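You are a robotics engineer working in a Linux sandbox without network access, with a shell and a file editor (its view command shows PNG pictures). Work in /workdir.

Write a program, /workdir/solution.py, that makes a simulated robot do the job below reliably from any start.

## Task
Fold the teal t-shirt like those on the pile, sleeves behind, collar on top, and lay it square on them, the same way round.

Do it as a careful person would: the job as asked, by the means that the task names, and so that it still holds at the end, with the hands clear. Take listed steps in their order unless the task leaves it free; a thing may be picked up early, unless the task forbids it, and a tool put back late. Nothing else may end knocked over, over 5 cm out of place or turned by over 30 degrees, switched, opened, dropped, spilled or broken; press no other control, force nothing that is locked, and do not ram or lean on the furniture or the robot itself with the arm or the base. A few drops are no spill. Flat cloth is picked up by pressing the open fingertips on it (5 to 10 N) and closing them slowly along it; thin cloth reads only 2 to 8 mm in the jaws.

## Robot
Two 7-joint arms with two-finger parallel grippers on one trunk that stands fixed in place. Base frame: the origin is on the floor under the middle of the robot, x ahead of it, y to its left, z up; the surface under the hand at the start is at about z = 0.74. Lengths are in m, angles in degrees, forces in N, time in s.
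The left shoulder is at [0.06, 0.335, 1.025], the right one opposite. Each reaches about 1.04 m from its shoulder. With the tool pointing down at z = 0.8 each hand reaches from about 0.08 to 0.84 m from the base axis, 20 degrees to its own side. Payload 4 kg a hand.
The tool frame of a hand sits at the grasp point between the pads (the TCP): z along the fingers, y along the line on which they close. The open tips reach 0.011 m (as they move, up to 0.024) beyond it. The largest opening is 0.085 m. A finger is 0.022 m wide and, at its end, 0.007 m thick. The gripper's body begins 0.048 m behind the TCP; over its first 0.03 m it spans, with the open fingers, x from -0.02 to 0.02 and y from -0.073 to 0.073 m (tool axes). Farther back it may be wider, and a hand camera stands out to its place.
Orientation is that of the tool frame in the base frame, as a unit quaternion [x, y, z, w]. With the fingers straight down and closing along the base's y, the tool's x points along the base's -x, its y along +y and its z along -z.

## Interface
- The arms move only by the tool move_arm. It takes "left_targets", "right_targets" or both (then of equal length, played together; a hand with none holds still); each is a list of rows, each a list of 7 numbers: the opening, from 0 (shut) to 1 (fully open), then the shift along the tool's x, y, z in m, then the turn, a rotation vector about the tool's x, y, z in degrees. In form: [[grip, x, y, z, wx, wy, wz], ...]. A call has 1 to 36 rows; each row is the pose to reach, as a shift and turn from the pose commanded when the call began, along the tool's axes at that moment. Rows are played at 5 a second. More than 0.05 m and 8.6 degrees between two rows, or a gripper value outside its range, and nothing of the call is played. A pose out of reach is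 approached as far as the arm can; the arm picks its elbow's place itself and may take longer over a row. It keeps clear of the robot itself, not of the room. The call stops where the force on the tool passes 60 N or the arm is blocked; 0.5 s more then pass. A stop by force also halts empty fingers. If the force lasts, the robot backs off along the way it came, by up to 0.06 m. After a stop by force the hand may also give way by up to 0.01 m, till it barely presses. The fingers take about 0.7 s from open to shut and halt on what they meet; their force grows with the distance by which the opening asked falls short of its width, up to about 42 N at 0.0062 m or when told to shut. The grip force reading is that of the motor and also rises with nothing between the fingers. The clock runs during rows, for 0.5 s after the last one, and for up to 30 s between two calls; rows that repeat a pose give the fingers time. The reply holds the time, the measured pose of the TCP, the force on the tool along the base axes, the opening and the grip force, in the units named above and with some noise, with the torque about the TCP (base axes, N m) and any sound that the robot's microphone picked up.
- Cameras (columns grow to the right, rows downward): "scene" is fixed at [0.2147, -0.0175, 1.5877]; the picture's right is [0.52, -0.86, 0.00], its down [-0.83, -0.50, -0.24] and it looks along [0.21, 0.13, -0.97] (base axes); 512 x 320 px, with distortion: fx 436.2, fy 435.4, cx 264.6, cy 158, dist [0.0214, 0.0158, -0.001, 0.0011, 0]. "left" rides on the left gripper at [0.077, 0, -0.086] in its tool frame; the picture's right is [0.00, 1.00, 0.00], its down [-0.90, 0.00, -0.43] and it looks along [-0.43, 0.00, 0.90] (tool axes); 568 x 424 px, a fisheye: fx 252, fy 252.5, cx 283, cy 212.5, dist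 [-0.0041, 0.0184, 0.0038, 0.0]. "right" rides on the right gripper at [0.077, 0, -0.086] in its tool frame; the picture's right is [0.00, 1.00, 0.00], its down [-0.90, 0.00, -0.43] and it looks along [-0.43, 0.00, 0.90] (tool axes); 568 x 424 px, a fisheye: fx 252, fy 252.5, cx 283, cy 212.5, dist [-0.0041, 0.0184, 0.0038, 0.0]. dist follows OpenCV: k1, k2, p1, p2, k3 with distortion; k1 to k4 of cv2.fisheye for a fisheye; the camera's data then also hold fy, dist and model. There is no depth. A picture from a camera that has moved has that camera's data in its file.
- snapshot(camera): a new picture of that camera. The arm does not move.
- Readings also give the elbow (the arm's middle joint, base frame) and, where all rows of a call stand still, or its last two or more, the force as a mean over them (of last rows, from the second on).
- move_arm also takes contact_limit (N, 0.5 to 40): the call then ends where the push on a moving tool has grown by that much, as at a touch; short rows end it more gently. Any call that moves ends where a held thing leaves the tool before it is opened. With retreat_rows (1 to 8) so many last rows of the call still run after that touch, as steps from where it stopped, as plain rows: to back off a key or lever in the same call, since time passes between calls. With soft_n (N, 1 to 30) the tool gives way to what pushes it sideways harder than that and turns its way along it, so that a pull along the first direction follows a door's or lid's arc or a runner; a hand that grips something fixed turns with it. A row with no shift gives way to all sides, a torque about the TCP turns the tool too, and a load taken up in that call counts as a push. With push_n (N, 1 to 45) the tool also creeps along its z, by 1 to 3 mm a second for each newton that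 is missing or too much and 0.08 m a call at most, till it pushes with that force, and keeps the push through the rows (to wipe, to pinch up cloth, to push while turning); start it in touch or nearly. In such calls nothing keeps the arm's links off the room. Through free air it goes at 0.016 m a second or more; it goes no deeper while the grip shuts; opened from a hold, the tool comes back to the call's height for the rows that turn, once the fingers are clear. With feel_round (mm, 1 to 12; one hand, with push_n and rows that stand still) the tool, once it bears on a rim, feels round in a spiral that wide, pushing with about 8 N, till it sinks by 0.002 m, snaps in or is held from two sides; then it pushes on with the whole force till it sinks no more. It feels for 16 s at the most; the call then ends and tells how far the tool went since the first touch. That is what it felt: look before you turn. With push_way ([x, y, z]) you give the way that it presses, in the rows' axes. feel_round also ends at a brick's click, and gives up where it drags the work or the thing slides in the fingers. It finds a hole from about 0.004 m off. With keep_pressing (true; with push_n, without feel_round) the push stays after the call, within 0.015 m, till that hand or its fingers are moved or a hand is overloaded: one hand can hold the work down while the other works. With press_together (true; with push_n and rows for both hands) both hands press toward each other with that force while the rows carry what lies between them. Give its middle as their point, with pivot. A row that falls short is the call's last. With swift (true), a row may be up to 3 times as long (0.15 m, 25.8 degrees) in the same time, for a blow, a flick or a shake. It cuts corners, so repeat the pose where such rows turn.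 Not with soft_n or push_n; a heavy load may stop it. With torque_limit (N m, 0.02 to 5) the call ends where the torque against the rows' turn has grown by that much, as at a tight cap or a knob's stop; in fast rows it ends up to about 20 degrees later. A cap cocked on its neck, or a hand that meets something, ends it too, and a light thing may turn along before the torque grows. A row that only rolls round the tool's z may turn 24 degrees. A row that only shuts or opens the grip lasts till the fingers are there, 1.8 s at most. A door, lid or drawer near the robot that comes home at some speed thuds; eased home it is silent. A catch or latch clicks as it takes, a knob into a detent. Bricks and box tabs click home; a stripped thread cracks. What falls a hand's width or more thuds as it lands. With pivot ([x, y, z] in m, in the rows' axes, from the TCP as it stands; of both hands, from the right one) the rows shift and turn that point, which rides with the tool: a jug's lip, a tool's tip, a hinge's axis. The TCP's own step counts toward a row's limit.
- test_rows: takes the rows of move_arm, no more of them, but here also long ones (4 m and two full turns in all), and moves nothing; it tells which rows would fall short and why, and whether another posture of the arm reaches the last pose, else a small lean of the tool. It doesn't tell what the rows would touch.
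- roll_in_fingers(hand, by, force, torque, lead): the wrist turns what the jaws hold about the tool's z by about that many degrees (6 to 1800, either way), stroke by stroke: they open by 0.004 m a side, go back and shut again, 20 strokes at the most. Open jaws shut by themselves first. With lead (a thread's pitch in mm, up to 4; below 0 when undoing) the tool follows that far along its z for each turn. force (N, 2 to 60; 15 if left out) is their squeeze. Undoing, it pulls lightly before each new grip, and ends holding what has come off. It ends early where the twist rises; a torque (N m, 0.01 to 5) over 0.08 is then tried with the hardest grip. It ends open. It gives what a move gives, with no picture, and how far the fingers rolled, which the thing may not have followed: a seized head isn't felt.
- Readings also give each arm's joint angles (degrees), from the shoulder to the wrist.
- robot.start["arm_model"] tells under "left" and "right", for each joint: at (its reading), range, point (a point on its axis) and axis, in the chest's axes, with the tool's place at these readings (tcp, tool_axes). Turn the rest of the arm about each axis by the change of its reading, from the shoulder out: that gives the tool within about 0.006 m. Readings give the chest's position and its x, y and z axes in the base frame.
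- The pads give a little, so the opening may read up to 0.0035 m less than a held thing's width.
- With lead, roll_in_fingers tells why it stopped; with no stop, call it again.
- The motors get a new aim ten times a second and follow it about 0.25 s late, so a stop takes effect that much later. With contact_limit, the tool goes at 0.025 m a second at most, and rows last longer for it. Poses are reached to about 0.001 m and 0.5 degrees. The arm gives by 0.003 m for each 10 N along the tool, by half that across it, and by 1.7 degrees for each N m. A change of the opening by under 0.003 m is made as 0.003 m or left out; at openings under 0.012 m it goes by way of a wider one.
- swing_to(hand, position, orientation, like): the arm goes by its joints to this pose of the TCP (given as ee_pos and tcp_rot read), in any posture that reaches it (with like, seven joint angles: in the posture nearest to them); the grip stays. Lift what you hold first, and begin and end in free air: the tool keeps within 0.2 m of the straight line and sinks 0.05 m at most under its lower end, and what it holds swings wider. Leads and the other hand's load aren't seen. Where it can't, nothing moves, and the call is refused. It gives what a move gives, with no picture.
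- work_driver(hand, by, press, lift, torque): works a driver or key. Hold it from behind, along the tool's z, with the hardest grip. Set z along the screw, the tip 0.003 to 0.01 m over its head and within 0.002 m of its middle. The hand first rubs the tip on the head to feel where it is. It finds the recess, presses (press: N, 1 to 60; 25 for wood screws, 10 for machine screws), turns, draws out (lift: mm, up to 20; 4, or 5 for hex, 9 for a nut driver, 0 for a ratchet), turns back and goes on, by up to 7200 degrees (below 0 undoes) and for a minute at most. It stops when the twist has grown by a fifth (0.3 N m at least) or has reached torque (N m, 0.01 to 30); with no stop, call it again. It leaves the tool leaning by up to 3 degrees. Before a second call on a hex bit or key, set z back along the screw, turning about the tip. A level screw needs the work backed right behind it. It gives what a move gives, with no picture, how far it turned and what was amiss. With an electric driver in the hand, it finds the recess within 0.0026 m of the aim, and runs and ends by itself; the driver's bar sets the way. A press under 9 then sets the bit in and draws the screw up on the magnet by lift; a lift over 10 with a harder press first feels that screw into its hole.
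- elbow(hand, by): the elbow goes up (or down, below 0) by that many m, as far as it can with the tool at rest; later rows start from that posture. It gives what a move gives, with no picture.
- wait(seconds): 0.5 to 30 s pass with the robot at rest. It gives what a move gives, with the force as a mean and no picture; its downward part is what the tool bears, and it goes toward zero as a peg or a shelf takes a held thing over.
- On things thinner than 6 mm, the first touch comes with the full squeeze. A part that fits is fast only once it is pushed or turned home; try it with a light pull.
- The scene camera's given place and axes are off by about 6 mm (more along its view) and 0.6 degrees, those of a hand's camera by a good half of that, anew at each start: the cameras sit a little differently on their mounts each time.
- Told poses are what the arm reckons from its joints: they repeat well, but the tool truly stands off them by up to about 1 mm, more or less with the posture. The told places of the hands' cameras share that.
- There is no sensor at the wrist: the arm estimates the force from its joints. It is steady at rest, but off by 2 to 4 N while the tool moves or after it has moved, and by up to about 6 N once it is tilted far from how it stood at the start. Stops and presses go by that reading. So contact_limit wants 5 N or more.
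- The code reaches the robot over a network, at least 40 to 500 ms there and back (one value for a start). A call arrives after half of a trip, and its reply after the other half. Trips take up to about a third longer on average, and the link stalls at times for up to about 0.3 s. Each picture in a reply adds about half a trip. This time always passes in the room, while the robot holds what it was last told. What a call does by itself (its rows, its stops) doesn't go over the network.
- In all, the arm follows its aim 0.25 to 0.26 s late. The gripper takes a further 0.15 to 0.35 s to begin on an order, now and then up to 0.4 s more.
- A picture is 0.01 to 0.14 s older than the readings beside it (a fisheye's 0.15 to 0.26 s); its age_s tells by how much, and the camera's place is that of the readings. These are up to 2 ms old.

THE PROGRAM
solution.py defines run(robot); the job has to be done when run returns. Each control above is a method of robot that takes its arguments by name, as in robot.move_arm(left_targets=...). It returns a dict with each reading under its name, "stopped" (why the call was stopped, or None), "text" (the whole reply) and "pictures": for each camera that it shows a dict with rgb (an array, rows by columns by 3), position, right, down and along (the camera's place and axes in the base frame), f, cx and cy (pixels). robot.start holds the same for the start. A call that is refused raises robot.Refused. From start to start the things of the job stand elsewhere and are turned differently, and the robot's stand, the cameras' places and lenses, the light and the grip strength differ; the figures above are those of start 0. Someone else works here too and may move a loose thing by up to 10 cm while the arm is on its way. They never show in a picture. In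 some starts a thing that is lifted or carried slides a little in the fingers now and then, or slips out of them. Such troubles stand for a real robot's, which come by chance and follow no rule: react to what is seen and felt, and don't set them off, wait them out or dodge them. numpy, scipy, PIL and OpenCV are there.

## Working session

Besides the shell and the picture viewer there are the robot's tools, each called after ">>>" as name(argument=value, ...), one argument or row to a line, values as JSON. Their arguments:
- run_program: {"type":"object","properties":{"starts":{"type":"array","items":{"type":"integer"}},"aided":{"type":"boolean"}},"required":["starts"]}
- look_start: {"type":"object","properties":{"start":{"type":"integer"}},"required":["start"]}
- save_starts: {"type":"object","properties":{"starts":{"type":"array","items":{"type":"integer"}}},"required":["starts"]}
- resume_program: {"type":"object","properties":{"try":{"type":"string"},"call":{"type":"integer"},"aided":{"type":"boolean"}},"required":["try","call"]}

Start 0 reads:
time_s: 0.0
left_ee_pos: [0.4279, 0.168, 1.0634]
left_tcp_rot: [-0.001, 1.0, 0.0, 0.0]
left_ft_force: [0.0, 0.0, 0.0]
left_wrist_torque: [0.0, 0.0, 0.0]
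left_grip_width: 0.0851
left_gripper_force: 0.1
left_joint angles: [2.8, 14.9, -27.3, 87.8, 6.9, 78.9, 149.4]
left_elbow: [0.1651, 0.3311, 1.432]
right_ee_pos: [0.4286, -0.1666, 1.0711]
right_tcp_rot: [0.0, 1.0, 0.0, 0.0]
right_ft_force: [0.0, 0.0, 0.0]
right_wrist_torque: [0.0, 0.0, 0.0]
right_grip_width: 0.0851
right_gripper_force: 0.1
right_joint angles: [-9.2, 17.9, -45.1, 86.1, 12.7, 81.3, 143.5]
right_elbow: [0.182, -0.357, 1.427]
chest position: [-0.0, -0.0, 1.0247]
chest axes: [[1.0, 0.0004, 0.0], [-0.0004, 1.0, 0.0], [0.0, 0.0, 1.0]]
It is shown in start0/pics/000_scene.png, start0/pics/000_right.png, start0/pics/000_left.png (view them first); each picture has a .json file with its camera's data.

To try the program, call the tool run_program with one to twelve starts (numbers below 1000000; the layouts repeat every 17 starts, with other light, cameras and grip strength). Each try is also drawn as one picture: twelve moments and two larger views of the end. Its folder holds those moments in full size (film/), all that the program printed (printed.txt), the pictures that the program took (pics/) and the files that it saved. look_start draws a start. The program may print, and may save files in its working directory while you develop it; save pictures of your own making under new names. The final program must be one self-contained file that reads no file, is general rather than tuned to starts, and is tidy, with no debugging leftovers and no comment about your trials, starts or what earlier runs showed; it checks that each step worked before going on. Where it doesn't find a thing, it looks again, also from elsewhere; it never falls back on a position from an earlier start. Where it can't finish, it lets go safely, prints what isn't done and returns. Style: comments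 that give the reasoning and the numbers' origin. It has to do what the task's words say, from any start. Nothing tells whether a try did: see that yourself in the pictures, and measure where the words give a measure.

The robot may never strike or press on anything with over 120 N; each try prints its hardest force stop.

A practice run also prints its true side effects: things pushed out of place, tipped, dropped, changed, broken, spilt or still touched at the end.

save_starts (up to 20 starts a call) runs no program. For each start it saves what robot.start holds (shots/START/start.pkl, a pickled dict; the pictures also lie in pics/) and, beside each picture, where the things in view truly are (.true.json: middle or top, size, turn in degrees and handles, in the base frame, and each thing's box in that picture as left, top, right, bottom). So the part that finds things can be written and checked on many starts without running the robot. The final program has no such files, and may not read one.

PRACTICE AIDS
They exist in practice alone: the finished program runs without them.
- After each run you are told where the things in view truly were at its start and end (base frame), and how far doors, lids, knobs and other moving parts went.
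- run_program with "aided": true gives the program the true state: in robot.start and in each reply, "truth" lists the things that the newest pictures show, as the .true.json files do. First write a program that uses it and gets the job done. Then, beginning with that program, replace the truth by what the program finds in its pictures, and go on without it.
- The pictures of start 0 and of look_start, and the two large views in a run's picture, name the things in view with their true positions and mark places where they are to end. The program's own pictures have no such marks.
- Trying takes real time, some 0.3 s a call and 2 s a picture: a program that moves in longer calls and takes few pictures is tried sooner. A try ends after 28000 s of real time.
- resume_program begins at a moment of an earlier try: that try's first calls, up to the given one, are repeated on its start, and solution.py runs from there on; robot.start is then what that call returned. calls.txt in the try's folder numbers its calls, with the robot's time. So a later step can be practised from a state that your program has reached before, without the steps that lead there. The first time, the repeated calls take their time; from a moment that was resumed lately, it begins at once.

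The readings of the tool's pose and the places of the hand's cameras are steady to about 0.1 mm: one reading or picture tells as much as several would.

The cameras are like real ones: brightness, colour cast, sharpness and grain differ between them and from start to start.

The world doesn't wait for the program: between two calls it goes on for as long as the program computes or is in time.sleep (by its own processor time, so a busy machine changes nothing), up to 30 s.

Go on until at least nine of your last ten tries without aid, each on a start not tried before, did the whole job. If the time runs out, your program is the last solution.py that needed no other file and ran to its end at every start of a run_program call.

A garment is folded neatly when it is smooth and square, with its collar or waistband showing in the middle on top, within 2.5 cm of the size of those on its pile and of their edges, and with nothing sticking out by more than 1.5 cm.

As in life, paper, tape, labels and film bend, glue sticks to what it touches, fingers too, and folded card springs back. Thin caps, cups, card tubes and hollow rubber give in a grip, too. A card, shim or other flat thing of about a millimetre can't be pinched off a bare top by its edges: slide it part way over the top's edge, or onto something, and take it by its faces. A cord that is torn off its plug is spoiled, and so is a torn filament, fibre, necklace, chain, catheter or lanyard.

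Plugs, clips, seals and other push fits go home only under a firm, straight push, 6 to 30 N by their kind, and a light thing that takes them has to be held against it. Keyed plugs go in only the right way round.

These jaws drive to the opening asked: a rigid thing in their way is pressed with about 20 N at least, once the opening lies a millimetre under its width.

```bash
cd /workdir; ls -laR . | head -50; cat start0/pics/*.json; nproc; free -g; python3 -c "import sys, numpy, scipy, cv2, PIL; print(sys.version, numpy.__version__, scipy.__version__, cv2.__version__)"; pip list 2>/dev/null
```

```text
.:
total 16
drwxr-xr-x  4 agent agent 4096 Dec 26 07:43 .
drwxr-xr-x 22 root  root  4096 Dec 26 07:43 ..
drwxr-xr-x  2 agent agent 4096 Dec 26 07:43 pics
drwxr-xr-x  3 agent agent 4096 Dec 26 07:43 start0

./pics:
total 8
drwxr-xr-x 2 agent agent 4096 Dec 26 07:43 .
drwxr-xr-x 4 agent agent 4096 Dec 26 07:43 ..

./start0:
total 12
drwxr-xr-x 3 agent agent 4096 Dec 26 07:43 .
drwxr-xr-x 4 agent agent 4096 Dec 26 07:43 ..
drwxr-xr-x 2 agent agent 4096 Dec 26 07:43 pics

./start0/pics:
total 812
drwxr-xr-x 2 agent agent   4096 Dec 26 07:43 .
drwxr-xr-x 3 agent agent   4096 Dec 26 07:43 ..
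-rw-r--r-- 1 agent agent    269 Jan  1  1970 000_left.json
-rw-r--r-- 1 agent agent 280027 Jan  1  1970 000_left.png
-rw-r--r-- 1 agent agent    270 Jan  1  1970 000_right.json
-rw-r--r-- 1 agent agent 303592 Jan  1  1970 000_right.png
-rw-r--r-- 1 agent agent    275 Jan  1  1970 000_scene.json
-rw-r--r-- 1 agent agent 220407 Jan  1  1970 000_scene.png
{"position": [0.3506, 0.1689, 1.1482], "right": [-0.0012, 1.0, -0.0004], "down": [0.9019, 0.0013, 0.4318], "along": [0.4318, 0.0001, -0.9019], "f": 252.0, "cx": 283.0, "cy": 212.5, "fy": 252.5, "dist": [-0.0041, 0.0184, 0.0038, 0.0], "model": "fisheye", "age_s": 0.185}{"position": [0.3521, -0.1664, 1.1575], "right": [-0.0002, 1.0, 0.0006], "down": [0.9017, -0.0001, 0.4324], "along": [0.4324, 0.0007, -0.9017], "f": 252.0, "cx": 283.0, "cy": 212.5, "fy": 252.5, "dist": [-0.0041, 0.0184, 0.0038, 0.0], "model": "fisheye", "age_s": 0.231}{"position": [0.2147, -0.0175, 1.5877], "right": [0.5163, -0.8564, 0.0], "down": [-0.8305, -0.5006, -0.2441], "along": [0.2091, 0.126, -0.9697], "f": 436.2, "cx": 264.6, "cy": 158.0, "fy": 435.4, "dist": [0.0214, 0.0158, -0.001, 0.0011, 0], "model": "radial", "age_s": 0.112}2
               total        used        free      shared  buff/cache   available
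Mem:               3           0           3           0           0           3
Swap:              0           0           0
3.13.15 (main, Aug  5 2026, 12:25:43) [GCC 15.3.0] 2.3.5 1.16.1 4.12.0
```

View /workdir/start0/pics/000_scene.png

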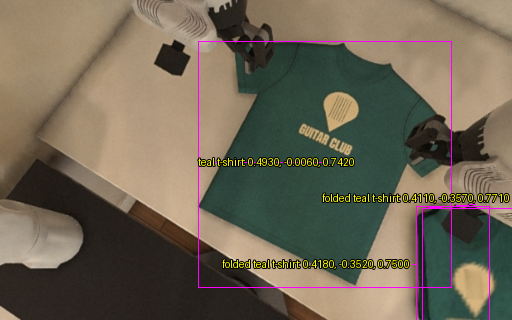

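View /workdir/start0/pics/000_left.png

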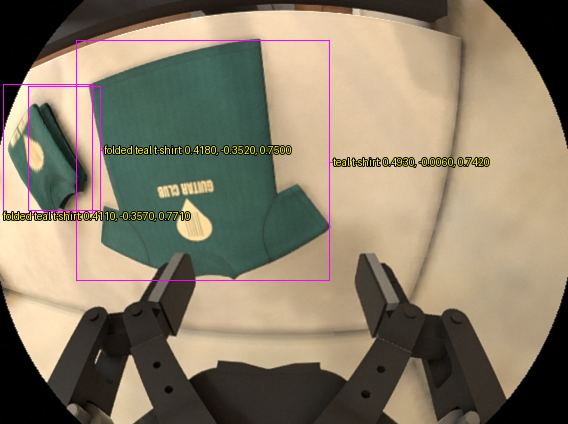

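View /workdir/start0/pics/000_right.png

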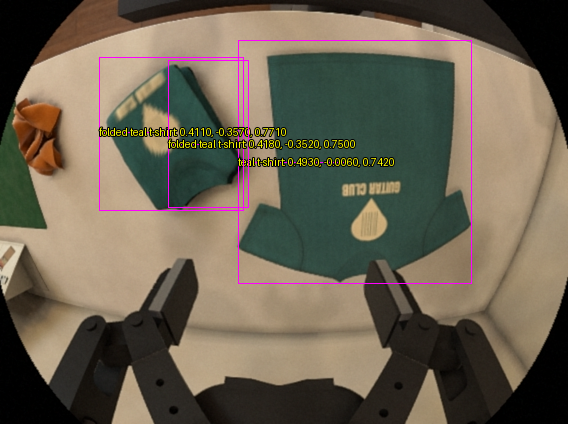

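>>> save_starts(
  starts=[0,1,2,3,4,5,6,7,8,9,10,11,12,13,14,15,16],
)

```text
shots/0: start.pkl, pics/000_scene.true.json, pics/000_right.true.json, pics/000_left.true.json
shots/1: start.pkl, pics/000_scene.true.json, pics/000_right.true.json, pics/000_left.true.json
shots/2: start.pkl, pics/000_scene.true.json, pics/000_right.true.json, pics/000_left.true.json
shots/3: start.pkl, pics/000_scene.true.json, pics/000_right.true.json, pics/000_left.true.json
shots/4: start.pkl, pics/000_scene.true.json, pics/000_right.true.json, pics/000_left.true.json
shots/5: start.pkl, pics/000_scene.true.json, pics/000_right.true.json, pics/000_left.true.json
shots/6: start.pkl, pics/000_scene.true.json, pics/000_right.true.json, pics/000_left.true.json
shots/7: start.pkl, pics/000_scene.true.json, pics/000_right.true.json, pics/000_left.true.json
shots/8: start.pkl, pics/000_scene.true.json, pics/000_right.true.json, pics/000_left.true.json
shots/9: start.pkl, pics/000_scene.true.json, pics/000_right.true.json, pics/000_left.true.json
shots/10: start.pkl, pics/000_scene.true.json, pics/000_right.true.json, pics/000_left.true.json
shots/11: start.pkl, pics/000_scene.true.json, pics/000_right.true.json, pics/000_left.true.json
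shots/12: start.pkl, pics/000_scene.true.json, pics/000_right.true.json, pics/000_left.true.json
shots/13: start.pkl, pics/000_scene.true.json, pics/000_right.true.json, pics/000_left.true.json
shots/14: start.pkl, pics/000_scene.true.json, pics/000_right.true.json, pics/000_left.true.json
shots/15: start.pkl, pics/000_scene.true.json, pics/000_right.true.json, pics/000_left.true.json
shots/16: start.pkl, pics/000_scene.true.json, pics/000_right.true.json, pics/000_left.true.json
```

```bash
cd /workdir; ls -R shots/0; cat shots/0/pics/*.true.json; python3 -c "
import pickle
s=pickle.load(open('shots/0/start.pkl','rb'))
for k,v in s.items():
    if k=='pictures':
        for c,p in v.items():
            print(c,{a:(b if a!='rgb' else b.shape) for a,b in p.items()})
    else: print(k,':',v)
"
python3 - <<'E'
import json,glob
for i in range(17):
    d={}
    for f in glob.glob(f'/workdir/shots/{i}/pics/*.true.json'):
        j=json.load(open(f))
        L=j if isinstance(j,list) else j.get('things',j)
        for t in L:
            t=dict(t); t.pop('box',None)
            d[json.dumps(t)]=1
    print(i)
    for k in d: print('  ',k)
E
```

```text
shots/0:
pics
start.pkl

shots/0/pics:
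000_left.json
000_left.png
000_left.true.json
000_right.json
000_right.png
000_right.true.json
000_scene.json
000_scene.png
000_scene.true.json
{"time_s": 0.0, "things": [{"name": "teal t-shirt", "centre": [0.493, -0.006, 0.742], "corners": [[0.247, 0.138, 0.742], [0.278, -0.193, 0.742], [0.63, -0.247, 0.743], [0.584, 0.255, 0.743]], "top_z": 0.748, "own_corners": [[0.247, 0.138, 0.742], [0.278, -0.193, 0.742], [0.63, -0.247, 0.743], [0.584, 0.255, 0.743]], "lies_open": 1.0, "neck": [0.695, 0.012, 0.742], "box": [76, 40, 329, 280]}, {"name": "folded teal t-shirt", "centre": [0.411, -0.357, 0.771], "size": [0.189, 0.229, 0.021], "yaw": -62.0, "tilt": 0, "foot_top_z": [0.761, 0.782], "box": [3, 84, 92, 213]}, {"name": "folded teal t-shirt", "centre": [0.418, -0.352, 0.75], "size": [0.189, 0.229, 0.021], "yaw": -65.0, "tilt": 0, "foot_top_z": [0.738, 0.762], "box": [28, 86, 100, 210]}]}{"time_s": 0.0, "things": [{"name": "teal t-shirt", "centre": [0.493, -0.006, 0.742], "corners": [[0.247, 0.138, 0.742], [0.278, -0.193, 0.742], [0.63, -0.247, 0.743], [0.584, 0.255, 0.743]], "top_z": 0.748, "own_corners": [[0.247, 0.138, 0.742], [0.278, -0.193, 0.742], [0.63, -0.247, 0.743], [0.584, 0.255, 0.743]], "lies_open": 1.0, "neck": [0.695, 0.012, 0.742], "box": [238, 40, 471, 283]}, {"name": "folded teal t-shirt", "centre": [0.411, -0.357, 0.771], "size": [0.189, 0.229, 0.021], "yaw": -62.0, "tilt": 0, "foot_top_z": [0.761, 0.782], "box": [99, 57, 243, 210]}, {"name": "folded teal t-shirt", "centre": [0.418, -0.352, 0.75], "size": [0.189, 0.229, 0.021], "yaw": -65.0, "tilt": 0, "foot_top_z": [0.738, 0.762], "box": [168, 60, 248, 207]}]}{"time_s": 0.0, "things": [{"name": "teal t-shirt", "centre": [0.493, -0.006, 0.742], "corners": [[0.247, 0.138, 0.742], [0.278, -0.193, 0.742], [0.63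, -0.247, 0.743], [0.584, 0.255, 0.743]], "top_z": 0.748, "own_corners": [[0.247, 0.138, 0.742], [0.278, -0.193, 0.742], [0.63, -0.247, 0.743], [0.584, 0.255, 0.743]], "lies_open": 1.0, "neck": [0.695, 0.012, 0.742], "box": [198, 41, 451, 287]}, {"name": "folded teal t-shirt", "centre": [0.411, -0.357, 0.771], "size": [0.189, 0.229, 0.021], "yaw": -62.0, "tilt": 0, "foot_top_z": [0.761, 0.782], "box": [422, 208, 528, 325]}, {"name": "folded teal t-shirt", "centre": [0.418, -0.352, 0.75], "size": [0.189, 0.229, 0.021], "yaw": -65.0, "tilt": 0, "foot_top_z": [0.738, 0.762], "box": [416, 206, 489, 325]}]}stopped : None
text : time_s: 0.0
left_ee_pos: [0.4279, 0.168, 1.0634]
left_tcp_rot: [-0.001, 1.0, 0.0, 0.0]
left_ft_force: [0.0, 0.0, 0.0]
left_wrist_torque: [0.0, 0.0, 0.0]
left_grip_width: 0.0851
left_gripper_force: 0.1
left_joint angles: [2.8, 14.9, -27.3, 87.8, 6.9, 78.9, 149.4]
left_elbow: [0.1651, 0.3311, 1.432]
right_ee_pos: [0.4286, -0.1666, 1.0711]
right_tcp_rot: [0.0, 1.0, 0.0, 0.0]
right_ft_force: [0.0, 0.0, 0.0]
right_wrist_torque: [0.0, 0.0, 0.0]
right_grip_width: 0.0851
right_gripper_force: 0.1
right_joint angles: [-9.2, 17.9, -45.1, 86.1, 12.7, 81.3, 143.5]
right_elbow: [0.182, -0.357, 1.427]
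chest position: [-0.0, -0.0, 1.0247]
chest axes: [[1.0, 0.0004, 0.0], [-0.0004, 1.0, 0.0], [0.0, 0.0, 1.0]]
time_s : 0.0
left_ee_pos : [0.4279, 0.168, 1.0634]
left_tcp_rot : [-0.001, 1.0, 0.0, 0.0]
left_ft_force : [0.0, 0.0, 0.0]
left_wrist_torque : [0.0, 0.0, 0.0]
left_grip_width : 0.0851
left_gripper_force : 0.1
left_joint angles : [2.8, 14.9, -27.3, 87.8, 6.9, 78.9, 149.4]
left_elbow : [0.1651, 0.3311, 1.432]
right_ee_pos : [0.4286, -0.1666, 1.0711]
right_tcp_rot : [0.0, 1.0, 0.0, 0.0]
right_ft_force : [0.0, 0.0, 0.0]
right_wrist_torque : [0.0, 0.0, 0.0]
right_grip_width : 0.0851
right_gripper_force : 0.1
right_joint angles : [-9.2, 17.9, -45.1, 86.1, 12.7, 81.3, 143.5]
right_elbow : [0.182, -0.357, 1.427]
chest position : [-0.0, -0.0, 1.0247]
chest axes : [[1.0, 0.0004, 0.0], [-0.0004, 1.0, 0.0], [0.0, 0.0, 1.0]]
scene {'position': array([ 0.2147, -0.0175,  1.5877]), 'right': array([ 0.5163, -0.8564,  0.    ]), 'down': array([-0.8305, -0.5006, -0.2441]), 'along': array([ 0.2091,  0.126 , -0.9697]), 'f': 436.2, 'cx': 264.6, 'cy': 158.0, 'fy': 435.4, 'dist': array([ 0.0214,  0.0158, -0.001 ,  0.0011,  0.    ]), 'model': 'radial', 'age_s': 0.112, 'rgb': (320, 512, 3)}
right {'position': array([ 0.3521, -0.1664,  1.1575]), 'right': array([-2.e-04,  1.e+00,  6.e-04]), 'down': array([ 9.017e-01, -1.000e-04,  4.324e-01]), 'along': array([ 4.324e-01,  7.000e-04, -9.017e-01]), 'f': 252.0, 'cx': 283.0, 'cy': 212.5, 'fy': 252.5, 'dist': array([-0.0041,  0.0184,  0.0038,  0.    ]), 'model': 'fisheye', 'age_s': 0.231, 'rgb': (424, 568, 3)}
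left {'position': array([0.3506, 0.1689, 1.1482]), 'right': array([-1.2e-03,  1.0e+00, -4.0e-04]), 'down': array([0.9019, 0.0013, 0.4318]), 'along': array([ 4.318e-01,  1.000e-04, -9.019e-01]), 'f': 252.0, 'cx': 283.0, 'cy': 212.5, 'fy': 252.5, 'dist': array([-0.0041,  0.0184,  0.0038,  0.    ]), 'model': 'fisheye', 'age_s': 0.185, 'rgb': (424, 568, 3)}
arm_model : {'left': {'at': [2.81, 14.9, -27.27, 87.81, 6.88, 78.94, 149.36], 'range': [[-175.0, 175.0], [-126.0, 126.0], [-175.0, 175.0], [2.0, 145.0], [-175.0, 175.0], [-117.0, 117.0], [-175.0, 175.0]], 'point': [[0.06, 0.33, -0.1284], [0.0603, 0.3354, 0.0], [0.1146, 0.3391, 0.2033], [0.1655, 0.3309, 0.4074], [0.3385, 0.2212, 0.3682], [0.4279, 0.1682, 0.348], [0.4279, 0.1679, 0.1805]], 'axis': [[0.0, 0.0, -1.0], [0.0489, 0.9988, 0.0], [0.2568, -0.0126, 0.9664], [0.4857, 0.8662, -0.1178], [0.8448, -0.4997, -0.1914], [0.5091, 0.8607, -0.0002], [0.0003, -0.0004, -1.0]], 'slides': [False, False, False, False, False, False, False], 'tcp': [0.4279, 0.1679, 0.0385], 'tool_axes': [[-1.0, -0.0007, -0.0003], [-0.0007, 1.0, -0.0004], [0.0003, -0.0004, -1.0]]}, 'right': {'at': [-9.2, 17.85, -45.14, 86.07, 12.7, 81.29, 143.51], 'range': [[-175.0, 175.0], [-126.0, 126.0], [-175.0, 175.0], [2.0, 145.0], [-175.0, 175.0], [-117.0, 117.0], [-175.0, 175.0]], 'point': [[0.06, -0.33, -0.1284], [0.0591, -0.3353, 0.0], [0.1218, -0.3519, 0.2002], [0.1819, -0.3571, 0.4019], [0.3441, -0.2295, 0.3719], [0.4282, -0.1671, 0.356], [0.4283, -0.1669, 0.1885]], 'axis': [[0.0, 0.0, 1.0], [0.16, 0.9871, 0.0], [-0.3026, 0.049, -0.9518], [-0.5532, 0.8042, 0.2173], [-0.7951, -0.5876, 0.1504], [-0.5944, 0.8042, -0.0001], [-0.0009, -0.0005, 1.0]], 'slides': [False, False, False, False, False, False, False], 'tcp': [0.4284, -0.1668, 0.0465], 'tool_axes': [[-1.0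, 0.0004, -0.0009], [0.0004, 1.0, 0.0005], [0.0009, 0.0005, -1.0]]}}
0
   {"name": "teal t-shirt", "centre": [0.493, -0.006, 0.742], "corners": [[0.247, 0.138, 0.742], [0.278, -0.193, 0.742], [0.63, -0.247, 0.743], [0.584, 0.255, 0.743]], "top_z": 0.748, "own_corners": [[0.247, 0.138, 0.742], [0.278, -0.193, 0.742], [0.63, -0.247, 0.743], [0.584, 0.255, 0.743]], "lies_open": 1.0, "neck": [0.695, 0.012, 0.742]}
   {"name": "folded teal t-shirt", "centre": [0.411, -0.357, 0.771], "size": [0.189, 0.229, 0.021], "yaw": -62.0, "tilt": 0, "foot_top_z": [0.761, 0.782]}
   {"name": "folded teal t-shirt", "centre": [0.418, -0.352, 0.75], "size": [0.189, 0.229, 0.021], "yaw": -65.0, "tilt": 0, "foot_top_z": [0.738, 0.762]}
1
   {"name": "teal t-shirt", "centre": [0.524, 0.147, 0.742], "corners": [[0.289, 0.309, 0.742], [0.296, -0.024, 0.742], [0.644, -0.103, 0.743], [0.634, 0.402, 0.743]], "top_z": 0.748, "own_corners": [[0.289, 0.309, 0.742], [0.296, -0.024, 0.742], [0.644, -0.103, 0.743], [0.634, 0.402, 0.743]], "lies_open": 1.0, "neck": [0.727, 0.151, 0.742]}
   {"name": "folded teal t-shirt", "centre": [0.495, -0.373, 0.771], "size": [0.189, 0.229, 0.021], "yaw": -105.0, "tilt": 0, "foot_top_z": [0.761, 0.782]}
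   {"name": "folded teal t-shirt", "centre": [0.504, -0.373, 0.75], "size": [0.189, 0.229, 0.021], "yaw": -107.0, "tilt": 0, "foot_top_z": [0.738, 0.762]}
2
   {"name": "teal t-shirt", "centre": [0.509, 0.065, 0.742], "corners": [[0.268, -0.087, 0.742], [0.608, -0.194, 0.743], [0.639, 0.309, 0.743], [0.288, 0.245, 0.742]], "top_z": 0.748, "own_corners": [[0.288, 0.245, 0.742], [0.268, -0.087, 0.742], [0.608, -0.194, 0.743], [0.639, 0.309, 0.743]], "lies_open": 1.0, "neck": [0.712, 0.052, 0.742]}
   {"name": "folded teal t-shirt", "centre": [0.401, -0.438, 0.771], "size": [0.189, 0.229, 0.021], "yaw": -80.0, "tilt": 0, "foot_top_z": [0.761, 0.782]}
   {"name": "folded teal t-shirt", "centre": [0.412, -0.426, 0.75], "size": [0.189, 0.229, 0.021], "yaw": -83.0, "tilt": 0, "foot_top_z": [0.738, 0.762]}
3
   {"name": "teal t-shirt", "centre": [0.499, 0.023, 0.742], "corners": [[0.255, -0.124, 0.742], [0.593, -0.238, 0.743], [0.632, 0.264, 0.742], [0.282, 0.208, 0.742]], "top_z": 0.751, "own_corners": [[0.282, 0.208, 0.742], [0.255, -0.124, 0.742], [0.593, -0.238, 0.743], [0.632, 0.264, 0.742]], "lies_open": 1.0, "neck": [0.701, 0.006, 0.742]}
   {"name": "folded teal t-shirt", "centre": [0.429, -0.441, 0.771], "size": [0.189, 0.229, 0.021], "yaw": -93.0, "tilt": 0, "foot_top_z": [0.761, 0.782]}
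   {"name": "folded teal t-shirt", "centre": [0.439, -0.441, 0.75], "size": [0.189, 0.229, 0.021], "yaw": -95.0, "tilt": 0, "foot_top_z": [0.738, 0.762]}
4
   {"name": "teal t-shirt", "centre": [0.535, 0.048, 0.742], "corners": [[0.252, 0.089, 0.742], [0.406, -0.206, 0.742], [0.752, -0.123, 0.743], [0.52, 0.325, 0.743]], "top_z": 0.748, "own_corners": [[0.252, 0.089, 0.742], [0.406, -0.206, 0.742], [0.752, -0.123, 0.743], [0.52, 0.325, 0.743]], "lies_open": 1.0, "neck": [0.714, 0.141, 0.742]}
   {"name": "folded teal t-shirt", "centre": [0.436, -0.436, 0.771], "size": [0.189, 0.229, 0.021], "yaw": -78.0, "tilt": 0, "foot_top_z": [0.761, 0.782]}
   {"name": "folded teal t-shirt", "centre": [0.446, -0.424, 0.75], "size": [0.189, 0.229, 0.021], "yaw": -80.0, "tilt": 0, "foot_top_z": [0.738, 0.762]}
5
   {"name": "teal t-shirt", "centre": [0.476, 0.061, 0.742], "corners": [[0.22, 0.187, 0.742], [0.275, -0.141, 0.742], [0.629, -0.169, 0.742], [0.548, 0.329, 0.743]], "top_z": 0.749, "own_corners": [[0.22, 0.187, 0.742], [0.275, -0.141, 0.742], [0.629, -0.169, 0.742], [0.548, 0.329, 0.743]], "lies_open": 1.0, "neck": [0.676, 0.094, 0.742]}
   {"name": "folded teal t-shirt", "centre": [0.423, -0.408, 0.771], "size": [0.189, 0.229, 0.021], "yaw": -114.0, "tilt": 0, "foot_top_z": [0.761, 0.782]}
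   {"name": "folded teal t-shirt", "centre": [0.432, -0.403, 0.75], "size": [0.189, 0.229, 0.021], "yaw": -116.0, "tilt": 0, "foot_top_z": [0.738, 0.762]}
6
   {"name": "teal t-shirt", "centre": [0.504, -0.009, 0.742], "corners": [[0.267, -0.167, 0.742], [0.61, -0.265, 0.743], [0.627, 0.239, 0.743], [0.278, 0.165, 0.742]], "top_z": 0.748, "own_corners": [[0.278, 0.165, 0.742], [0.267, -0.167, 0.742], [0.61, -0.265, 0.743], [0.627, 0.239, 0.743]], "lies_open": 1.0, "neck": [0.707, -0.016, 0.742]}
   {"name": "folded teal t-shirt", "centre": [0.475, -0.461, 0.771], "size": [0.189, 0.229, 0.021], "yaw": -71.0, "tilt": 0, "foot_top_z": [0.761, 0.782]}
   {"name": "folded teal t-shirt", "centre": [0.483, -0.451, 0.75], "size": [0.189, 0.229, 0.021], "yaw": -73.0, "tilt": 0, "foot_top_z": [0.738, 0.762]}
7
   {"name": "teal t-shirt", "centre": [0.483, 0.043, 0.742], "corners": [[0.248, 0.204, 0.742], [0.255, -0.129, 0.742], [0.604, -0.206, 0.743], [0.592, 0.298, 0.743]], "top_z": 0.748, "own_corners": [[0.248, 0.204, 0.742], [0.255, -0.129, 0.742], [0.604, -0.206, 0.743], [0.592, 0.298, 0.743]], "lies_open": 1.0, "neck": [0.686, 0.048, 0.742]}
   {"name": "folded teal t-shirt", "centre": [0.413, -0.462, 0.771], "size": [0.189, 0.229, 0.021], "yaw": -102.0, "tilt": 0, "foot_top_z": [0.761, 0.782]}
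   {"name": "folded teal t-shirt", "centre": [0.423, -0.464, 0.75], "size": [0.189, 0.229, 0.021], "yaw": -104.0, "tilt": 0, "foot_top_z": [0.738, 0.762]}
8
   {"name": "teal t-shirt", "centre": [0.466, 0.043, 0.742], "corners": [[0.211, 0.172, 0.742], [0.263, -0.157, 0.742], [0.617, -0.188, 0.743], [0.54, 0.31, 0.743]], "top_z": 0.75, "own_corners": [[0.211, 0.172, 0.742], [0.263, -0.157, 0.742], [0.617, -0.188, 0.743], [0.54, 0.31, 0.743]], "lies_open": 1.0, "neck": [0.666, 0.075, 0.742]}
   {"name": "folded teal t-shirt", "centre": [0.439, -0.426, 0.771], "size": [0.189, 0.229, 0.021], "yaw": -88.0, "tilt": 0, "foot_top_z": [0.761, 0.782]}
   {"name": "folded teal t-shirt", "centre": [0.449, -0.421, 0.75], "size": [0.189, 0.229, 0.021], "yaw": -90.0, "tilt": 0, "foot_top_z": [0.738, 0.762]}
9
   {"name": "teal t-shirt", "centre": [0.479, 0.047, 0.742], "corners": [[0.215, 0.155, 0.742], [0.293, -0.168, 0.742], [0.649, -0.171, 0.743], [0.532, 0.32, 0.743]], "top_z": 0.749, "own_corners": [[0.215, 0.155, 0.742], [0.293, -0.168, 0.742], [0.649, -0.171, 0.743], [0.532, 0.32, 0.743]], "lies_open": 1.0, "neck": [0.676, 0.095, 0.742]}
   {"name": "folded teal t-shirt", "centre": [0.361, -0.436, 0.771], "size": [0.189, 0.229, 0.021], "yaw": -75.0, "tilt": 0, "foot_top_z": [0.761, 0.782]}
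   {"name": "folded teal t-shirt", "centre": [0.371, -0.424, 0.75], "size": [0.189, 0.229, 0.021], "yaw": -77.0, "tilt": 0, "foot_top_z": [0.738, 0.762]}
10
   {"name": "teal t-shirt", "centre": [0.468, 0.082, 0.742], "corners": [[0.22, 0.223, 0.742], [0.255, -0.108, 0.742], [0.609, -0.157, 0.743], [0.556, 0.345, 0.743]], "top_z": 0.748, "own_corners": [[0.22, 0.223, 0.742], [0.255, -0.108, 0.742], [0.609, -0.157, 0.743], [0.556, 0.345, 0.743]], "lies_open": 1.0, "neck": [0.67, 0.103, 0.742]}
   {"name": "folded teal t-shirt", "centre": [0.507, -0.373, 0.771], "size": [0.189, 0.229, 0.021], "yaw": -88.0, "tilt": 0, "foot_top_z": [0.761, 0.782]}
   {"name": "folded teal t-shirt", "centre": [0.518, -0.368, 0.75], "size": [0.189, 0.229, 0.021], "yaw": -90.0, "tilt": 0, "foot_top_z": [0.738, 0.762]}
11
   {"name": "teal t-shirt", "centre": [0.512, 0.012, 0.742], "corners": [[0.234, 0.079, 0.742], [0.36, -0.23, 0.742], [0.713, -0.179, 0.743], [0.523, 0.288, 0.743]], "top_z": 0.748, "own_corners": [[0.234, 0.079, 0.742], [0.36, -0.23, 0.742], [0.713, -0.179, 0.743], [0.523, 0.288, 0.743]], "lies_open": 1.0, "neck": [0.7, 0.088, 0.742]}
   {"name": "folded teal t-shirt", "centre": [0.427, -0.363, 0.771], "size": [0.189, 0.229, 0.021], "yaw": -116.0, "tilt": 0, "foot_top_z": [0.761, 0.782]}
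   {"name": "folded teal t-shirt", "centre": [0.436, -0.359, 0.75], "size": [0.189, 0.229, 0.021], "yaw": -119.0, "tilt": 0, "foot_top_z": [0.738, 0.762]}
12
   {"name": "teal t-shirt", "centre": [0.496, -0.026, 0.742], "corners": [[0.256, 0.128, 0.742], [0.274, -0.204, 0.742], [0.624, -0.272, 0.743], [0.597, 0.232, 0.743]], "top_z": 0.749, "own_corners": [[0.256, 0.128, 0.742], [0.274, -0.204, 0.742], [0.624, -0.272, 0.743], [0.597, 0.232, 0.743]], "lies_open": 1.0, "neck": [0.699, -0.015, 0.742]}
   {"name": "folded teal t-shirt", "centre": [0.417, -0.383, 0.771], "size": [0.189, 0.229, 0.021], "yaw": -122.0, "tilt": 0, "foot_top_z": [0.761, 0.782]}
   {"name": "folded teal t-shirt", "centre": [0.425, -0.381, 0.75], "size": [0.189, 0.229, 0.021], "yaw": -125.0, "tilt": 0, "foot_top_z": [0.738, 0.762]}
13
   {"name": "teal t-shirt", "centre": [0.531, 0.103, 0.742], "corners": [[0.281, 0.239, 0.742], [0.322, -0.091, 0.742], [0.676, -0.133, 0.743], [0.613, 0.367, 0.743]], "top_z": 0.751, "own_corners": [[0.281, 0.239, 0.742], [0.322, -0.091, 0.742], [0.676, -0.133, 0.743], [0.613, 0.367, 0.743]], "lies_open": 1.0, "neck": [0.732, 0.128, 0.742]}
   {"name": "folded teal t-shirt", "centre": [0.457, -0.33, 0.771], "size": [0.189, 0.229, 0.021], "yaw": -59.0, "tilt": 0, "foot_top_z": [0.761, 0.782]}
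   {"name": "folded teal t-shirt", "centre": [0.463, -0.325, 0.75], "size": [0.189, 0.229, 0.021], "yaw": -62.0, "tilt": 0, "foot_top_z": [0.738, 0.762]}
14
   {"name": "teal t-shirt", "centre": [0.5, 0.013, 0.742], "corners": [[0.26, -0.142, 0.742], [0.602, -0.245, 0.743], [0.627, 0.259, 0.743], [0.277, 0.191, 0.742]], "top_z": 0.748, "own_corners": [[0.277, 0.191, 0.742], [0.26, -0.142, 0.742], [0.602, -0.245, 0.743], [0.627, 0.259, 0.743]], "lies_open": 1.0, "neck": [0.703, 0.002, 0.742]}
   {"name": "folded teal t-shirt", "centre": [0.449, -0.392, 0.771], "size": [0.189, 0.229, 0.021], "yaw": -59.0, "tilt": 0, "foot_top_z": [0.761, 0.782]}
   {"name": "folded teal t-shirt", "centre": [0.454, -0.387, 0.75], "size": [0.189, 0.229, 0.021], "yaw": -62.0, "tilt": 0, "foot_top_z": [0.738, 0.762]}
15
   {"name": "teal t-shirt", "centre": [0.523, -0.046, 0.742], "corners": [[0.275, 0.094, 0.742], [0.311, -0.237, 0.742], [0.665, -0.284, 0.743], [0.609, 0.217, 0.743]], "top_z": 0.748, "own_corners": [[0.275, 0.094, 0.742], [0.311, -0.237, 0.742], [0.665, -0.284, 0.743], [0.609, 0.217, 0.743]], "lies_open": 1.0, "neck": [0.725, -0.024, 0.742]}
   {"name": "folded teal t-shirt", "centre": [0.444, -0.349, 0.771], "size": [0.189, 0.229, 0.021], "yaw": -91.0, "tilt": 0, "foot_top_z": [0.761, 0.782]}
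   {"name": "folded teal t-shirt", "centre": [0.454, -0.347, 0.75], "size": [0.189, 0.229, 0.021], "yaw": -93.0, "tilt": 0, "foot_top_z": [0.738, 0.762]}
16
   {"name": "teal t-shirt", "centre": [0.504, 0.066, 0.742], "corners": [[0.269, 0.228, 0.742], [0.276, -0.105, 0.742], [0.624, -0.183, 0.743], [0.613, 0.321, 0.743]], "top_z": 0.748, "own_corners": [[0.269, 0.228, 0.742], [0.276, -0.105, 0.742], [0.624, -0.183, 0.743], [0.613, 0.321, 0.743]], "lies_open": 1.0, "neck": [0.707, 0.071, 0.742]}
   {"name": "folded teal t-shirt", "centre": [0.389, -0.361, 0.771], "size": [0.189, 0.229, 0.021], "yaw": -92.0, "tilt": 0, "foot_top_z": [0.761, 0.782]}
   {"name": "folded teal t-shirt", "centre": [0.399, -0.361, 0.75], "size": [0.189, 0.229, 0.021], "yaw": -95.0, "tilt": 0, "foot_top_z": [0.738, 0.762]}
```

```bash
cd /workdir; mkdir -p dev; cat > dev/vis.py <<'E'
import numpy as np, cv2, pickle, json
def project(p, P):
    d = np.asarray(P,float) - np.asarray(p['position'],float)
    x = d@np.asarray(p['right']); y = d@np.asarray(p['down']); z = d@np.asarray(p['along'])
    k = p['dist']
    if p['model']=='fisheye':
        r = np.hypot(x,y)+1e-12; th=np.arctan2(r,z); t2=th*th
        td = th*(1+t2*(k[0]+t2*(k[1]+t2*(k[2]+t2*k[3]))))
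        u,v = x/r*td, y/r*td
        ok = th<1.2
    else:
        ok = z>0.05
        z=np.maximum(z,0.05)
        a,b=x/z,y/z; r2=a*a+b*b
        g=1+r2*(k[0]+r2*(k[1]+r2*k[4]))
        u=a*g+2*k[2]*a*b+k[3]*(r2+2*a*a); v=b*g+k[2]*(r2+2*b*b)+2*k[3]*a*b
    return p['f']*u+p['cx'], p['fy']*v+p['cy'], ok
def ortho(p, z, x0=0.1,x1=0.95,y0=-0.75,y1=0.6,res=0.002):
    xs=np.arange(x1,x0,-res); ys=np.arange(y1,y0,-res)
    X,Y=np.meshgrid(xs,ys,indexing='ij')
    u,v,ok=project(p,np.stack([X,Y,np.full_like(X,z)],-1))
    u[~ok]=-10
    return cv2.remap(p['rgb'],u.astype('f4'),v.astype('f4'),cv2.INTER_CUBIC)
def loadpic(path):
    p=json.load(open(path.replace('.png','.json'))); p['rgb']=cv2.imread(path)[...,::-1].copy(); return p
def save(name,im): cv2.imwrite(name,im[...,::-1])
def grid(ims,n):
    ims=list(ims)
    while len(ims)%n: ims.append(np.zeros_like(ims[0]))
    return np.vstack([np.hstack(ims[i:i+n]) for i in range(0,len(ims),n)])
E
python3 - <<'E'
import sys; sys.path.insert(0,'/workdir/dev')
from vis import *
S=[pickle.load(open(f'/workdir/shots/{i}/start.pkl','rb')) for i in range(17)]
save('/workdir/dev/a.png',grid([s['pictures']['scene']['rgb'] for s in S[:16]],4))
save('/workdir/dev/b.png',grid([s['pictures']['right']['rgb'] for s in S[:16]],4))
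for s in S: print(s['left_ee_pos'],s['right_ee_pos'],s['chest position'],s['pictures']['scene']['position'],s['pictures']['scene']['along'], s['pictures']['left']['position'],s['pictures']['left']['f'])
E
```

```text
[0.4279, 0.168, 1.0634] [0.4286, -0.1666, 1.0711] [-0.0, -0.0, 1.0247] [ 0.2147 -0.0175  1.5877] [ 0.2091  0.126  -0.9697] [0.3506 0.1689 1.1482] 252.0
[0.51, 0.3631, 1.0484] [0.4537, -0.0752, 1.0509] [-0.0001, 0.0001, 1.025] [0.2851 0.1058 1.647 ] [ 0.1341  0.1191 -0.9838] [0.4323 0.3639 1.1331] 252.0
[0.5693, 0.3083, 0.9881] [0.4393, -0.1356, 1.081] [0.0001, -0.0002, 1.025] [0.1361 0.0531 1.6064] [ 0.3684  0.0035 -0.9297] [0.4934 0.3075 1.0725] 252.0
[0.4918, 0.2318, 1.0154] [0.4995, -0.2145, 1.0263] [0.0001, -0.0, 1.0248] [ 0.1525 -0.0666  1.6136] [ 0.3472  0.0611 -0.9358] [0.4136 0.2317 1.1002] 252.0
[0.5095, 0.1889, 0.9993] [0.513, -0.182, 0.9952] [-0.0, 0.0001, 1.0247] [ 0.2414 -0.0992  1.5861] [ 0.2308  0.2418 -0.9425] [0.4323 0.1903 1.0841] 252.0
[0.5129, 0.1795, 0.9806] [0.5642, -0.2876, 0.9846] [-0.0001, -0.0, 1.0248] [ 0.1611 -0.0176  1.623 ] [ 0.3334 -0.0223 -0.9425] [0.437  0.1804 1.065 ] 252.0
[0.5061, 0.1978, 1.0525] [0.5182, -0.1636, 0.9759] [0.0001, -0.0002, 1.0248] [ 0.3028 -0.0567  1.6196] [ 0.1401  0.2214 -0.9651] [0.4304 0.197  1.137 ] 252.0
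[0.4951, 0.2224, 0.9758] [0.5041, -0.2015, 0.9915] [-0.0, 0.0001, 1.0248] [ 0.1724 -0.0069  1.6026] [ 0.2939  0.0083 -0.9558] [0.4176 0.222  1.0608] 252.0
[0.5038, 0.2032, 0.998] [0.489, -0.2381, 1.0113] [0.0001, 0.0002, 1.0249] [ 0.2238 -0.0148  1.6237] [ 0.2059 -0.0033 -0.9786] [0.4271 0.2045 1.0832] 252.0
[0.4323, 0.1565, 1.067] [0.4838, -0.2472, 1.0036] [-0.0001, 0.0001, 1.0248] [ 0.3022 -0.1102  1.6214] [ 0.1247  0.003  -0.9922] [0.3566 0.1571 1.1514] 252.0
[0.4682, 0.2747, 1.0325] [0.4485, -0.0999, 1.0563] [0.0001, -0.0, 1.0247] [0.1875 0.0785 1.5999] [ 2.712e-01  3.000e-04 -9.625e-01] [0.391  0.2738 1.1164] 252.0
[0.5006, 0.211, 0.9807] [0.4849, -0.2458, 1.0671] [0.0001, -0.0, 1.0246] [0.1568 0.1204 1.9832] [ 0.2377 -0.1752 -0.9554] [0.4238 0.2122 1.0657] 252.0
[0.4798, 0.2548, 1.0714] [0.5172, -0.1665, 1.0284] [0.0001, 0.0, 1.0248] [0.1581 0.1951 1.5988] [ 0.3946 -0.1558 -0.9055] [0.4028 0.2565 1.1558] 252.0
[0.4575, 0.2936, 1.0703] [0.5112, -0.1836, 1.0427] [0.0001, -0.0, 1.0248] [0.2224 0.0537 1.6336] [ 0.2806  0.0104 -0.9598] [0.3815 0.293  1.1552] 252.0
[0.4892, 0.2364, 1.0559] [0.4406, -0.1301, 1.0805] [-0.0001, 0.0001, 1.0249] [0.1363 0.0186 1.5927] [ 0.3605  0.0247 -0.9324] [0.4115 0.236  1.141 ] 252.0
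[0.556, 0.2902, 0.9828] [0.4316, -0.1581, 1.0698] [0.0001, -0.0, 1.0248] [0.2026 0.1772 1.6181] [ 0.3153 -0.1287 -0.9402] [0.4787 0.289  1.0673] 252.0
[0.5123, 0.1795, 1.0006] [0.5029, -0.2068, 0.9992] [0.0, 0.0002, 1.0248] [ 0.1743 -0.1619  1.5759] [ 0.3677  0.1564 -0.9167] [0.4355 0.1782 1.0853] 252.0
```

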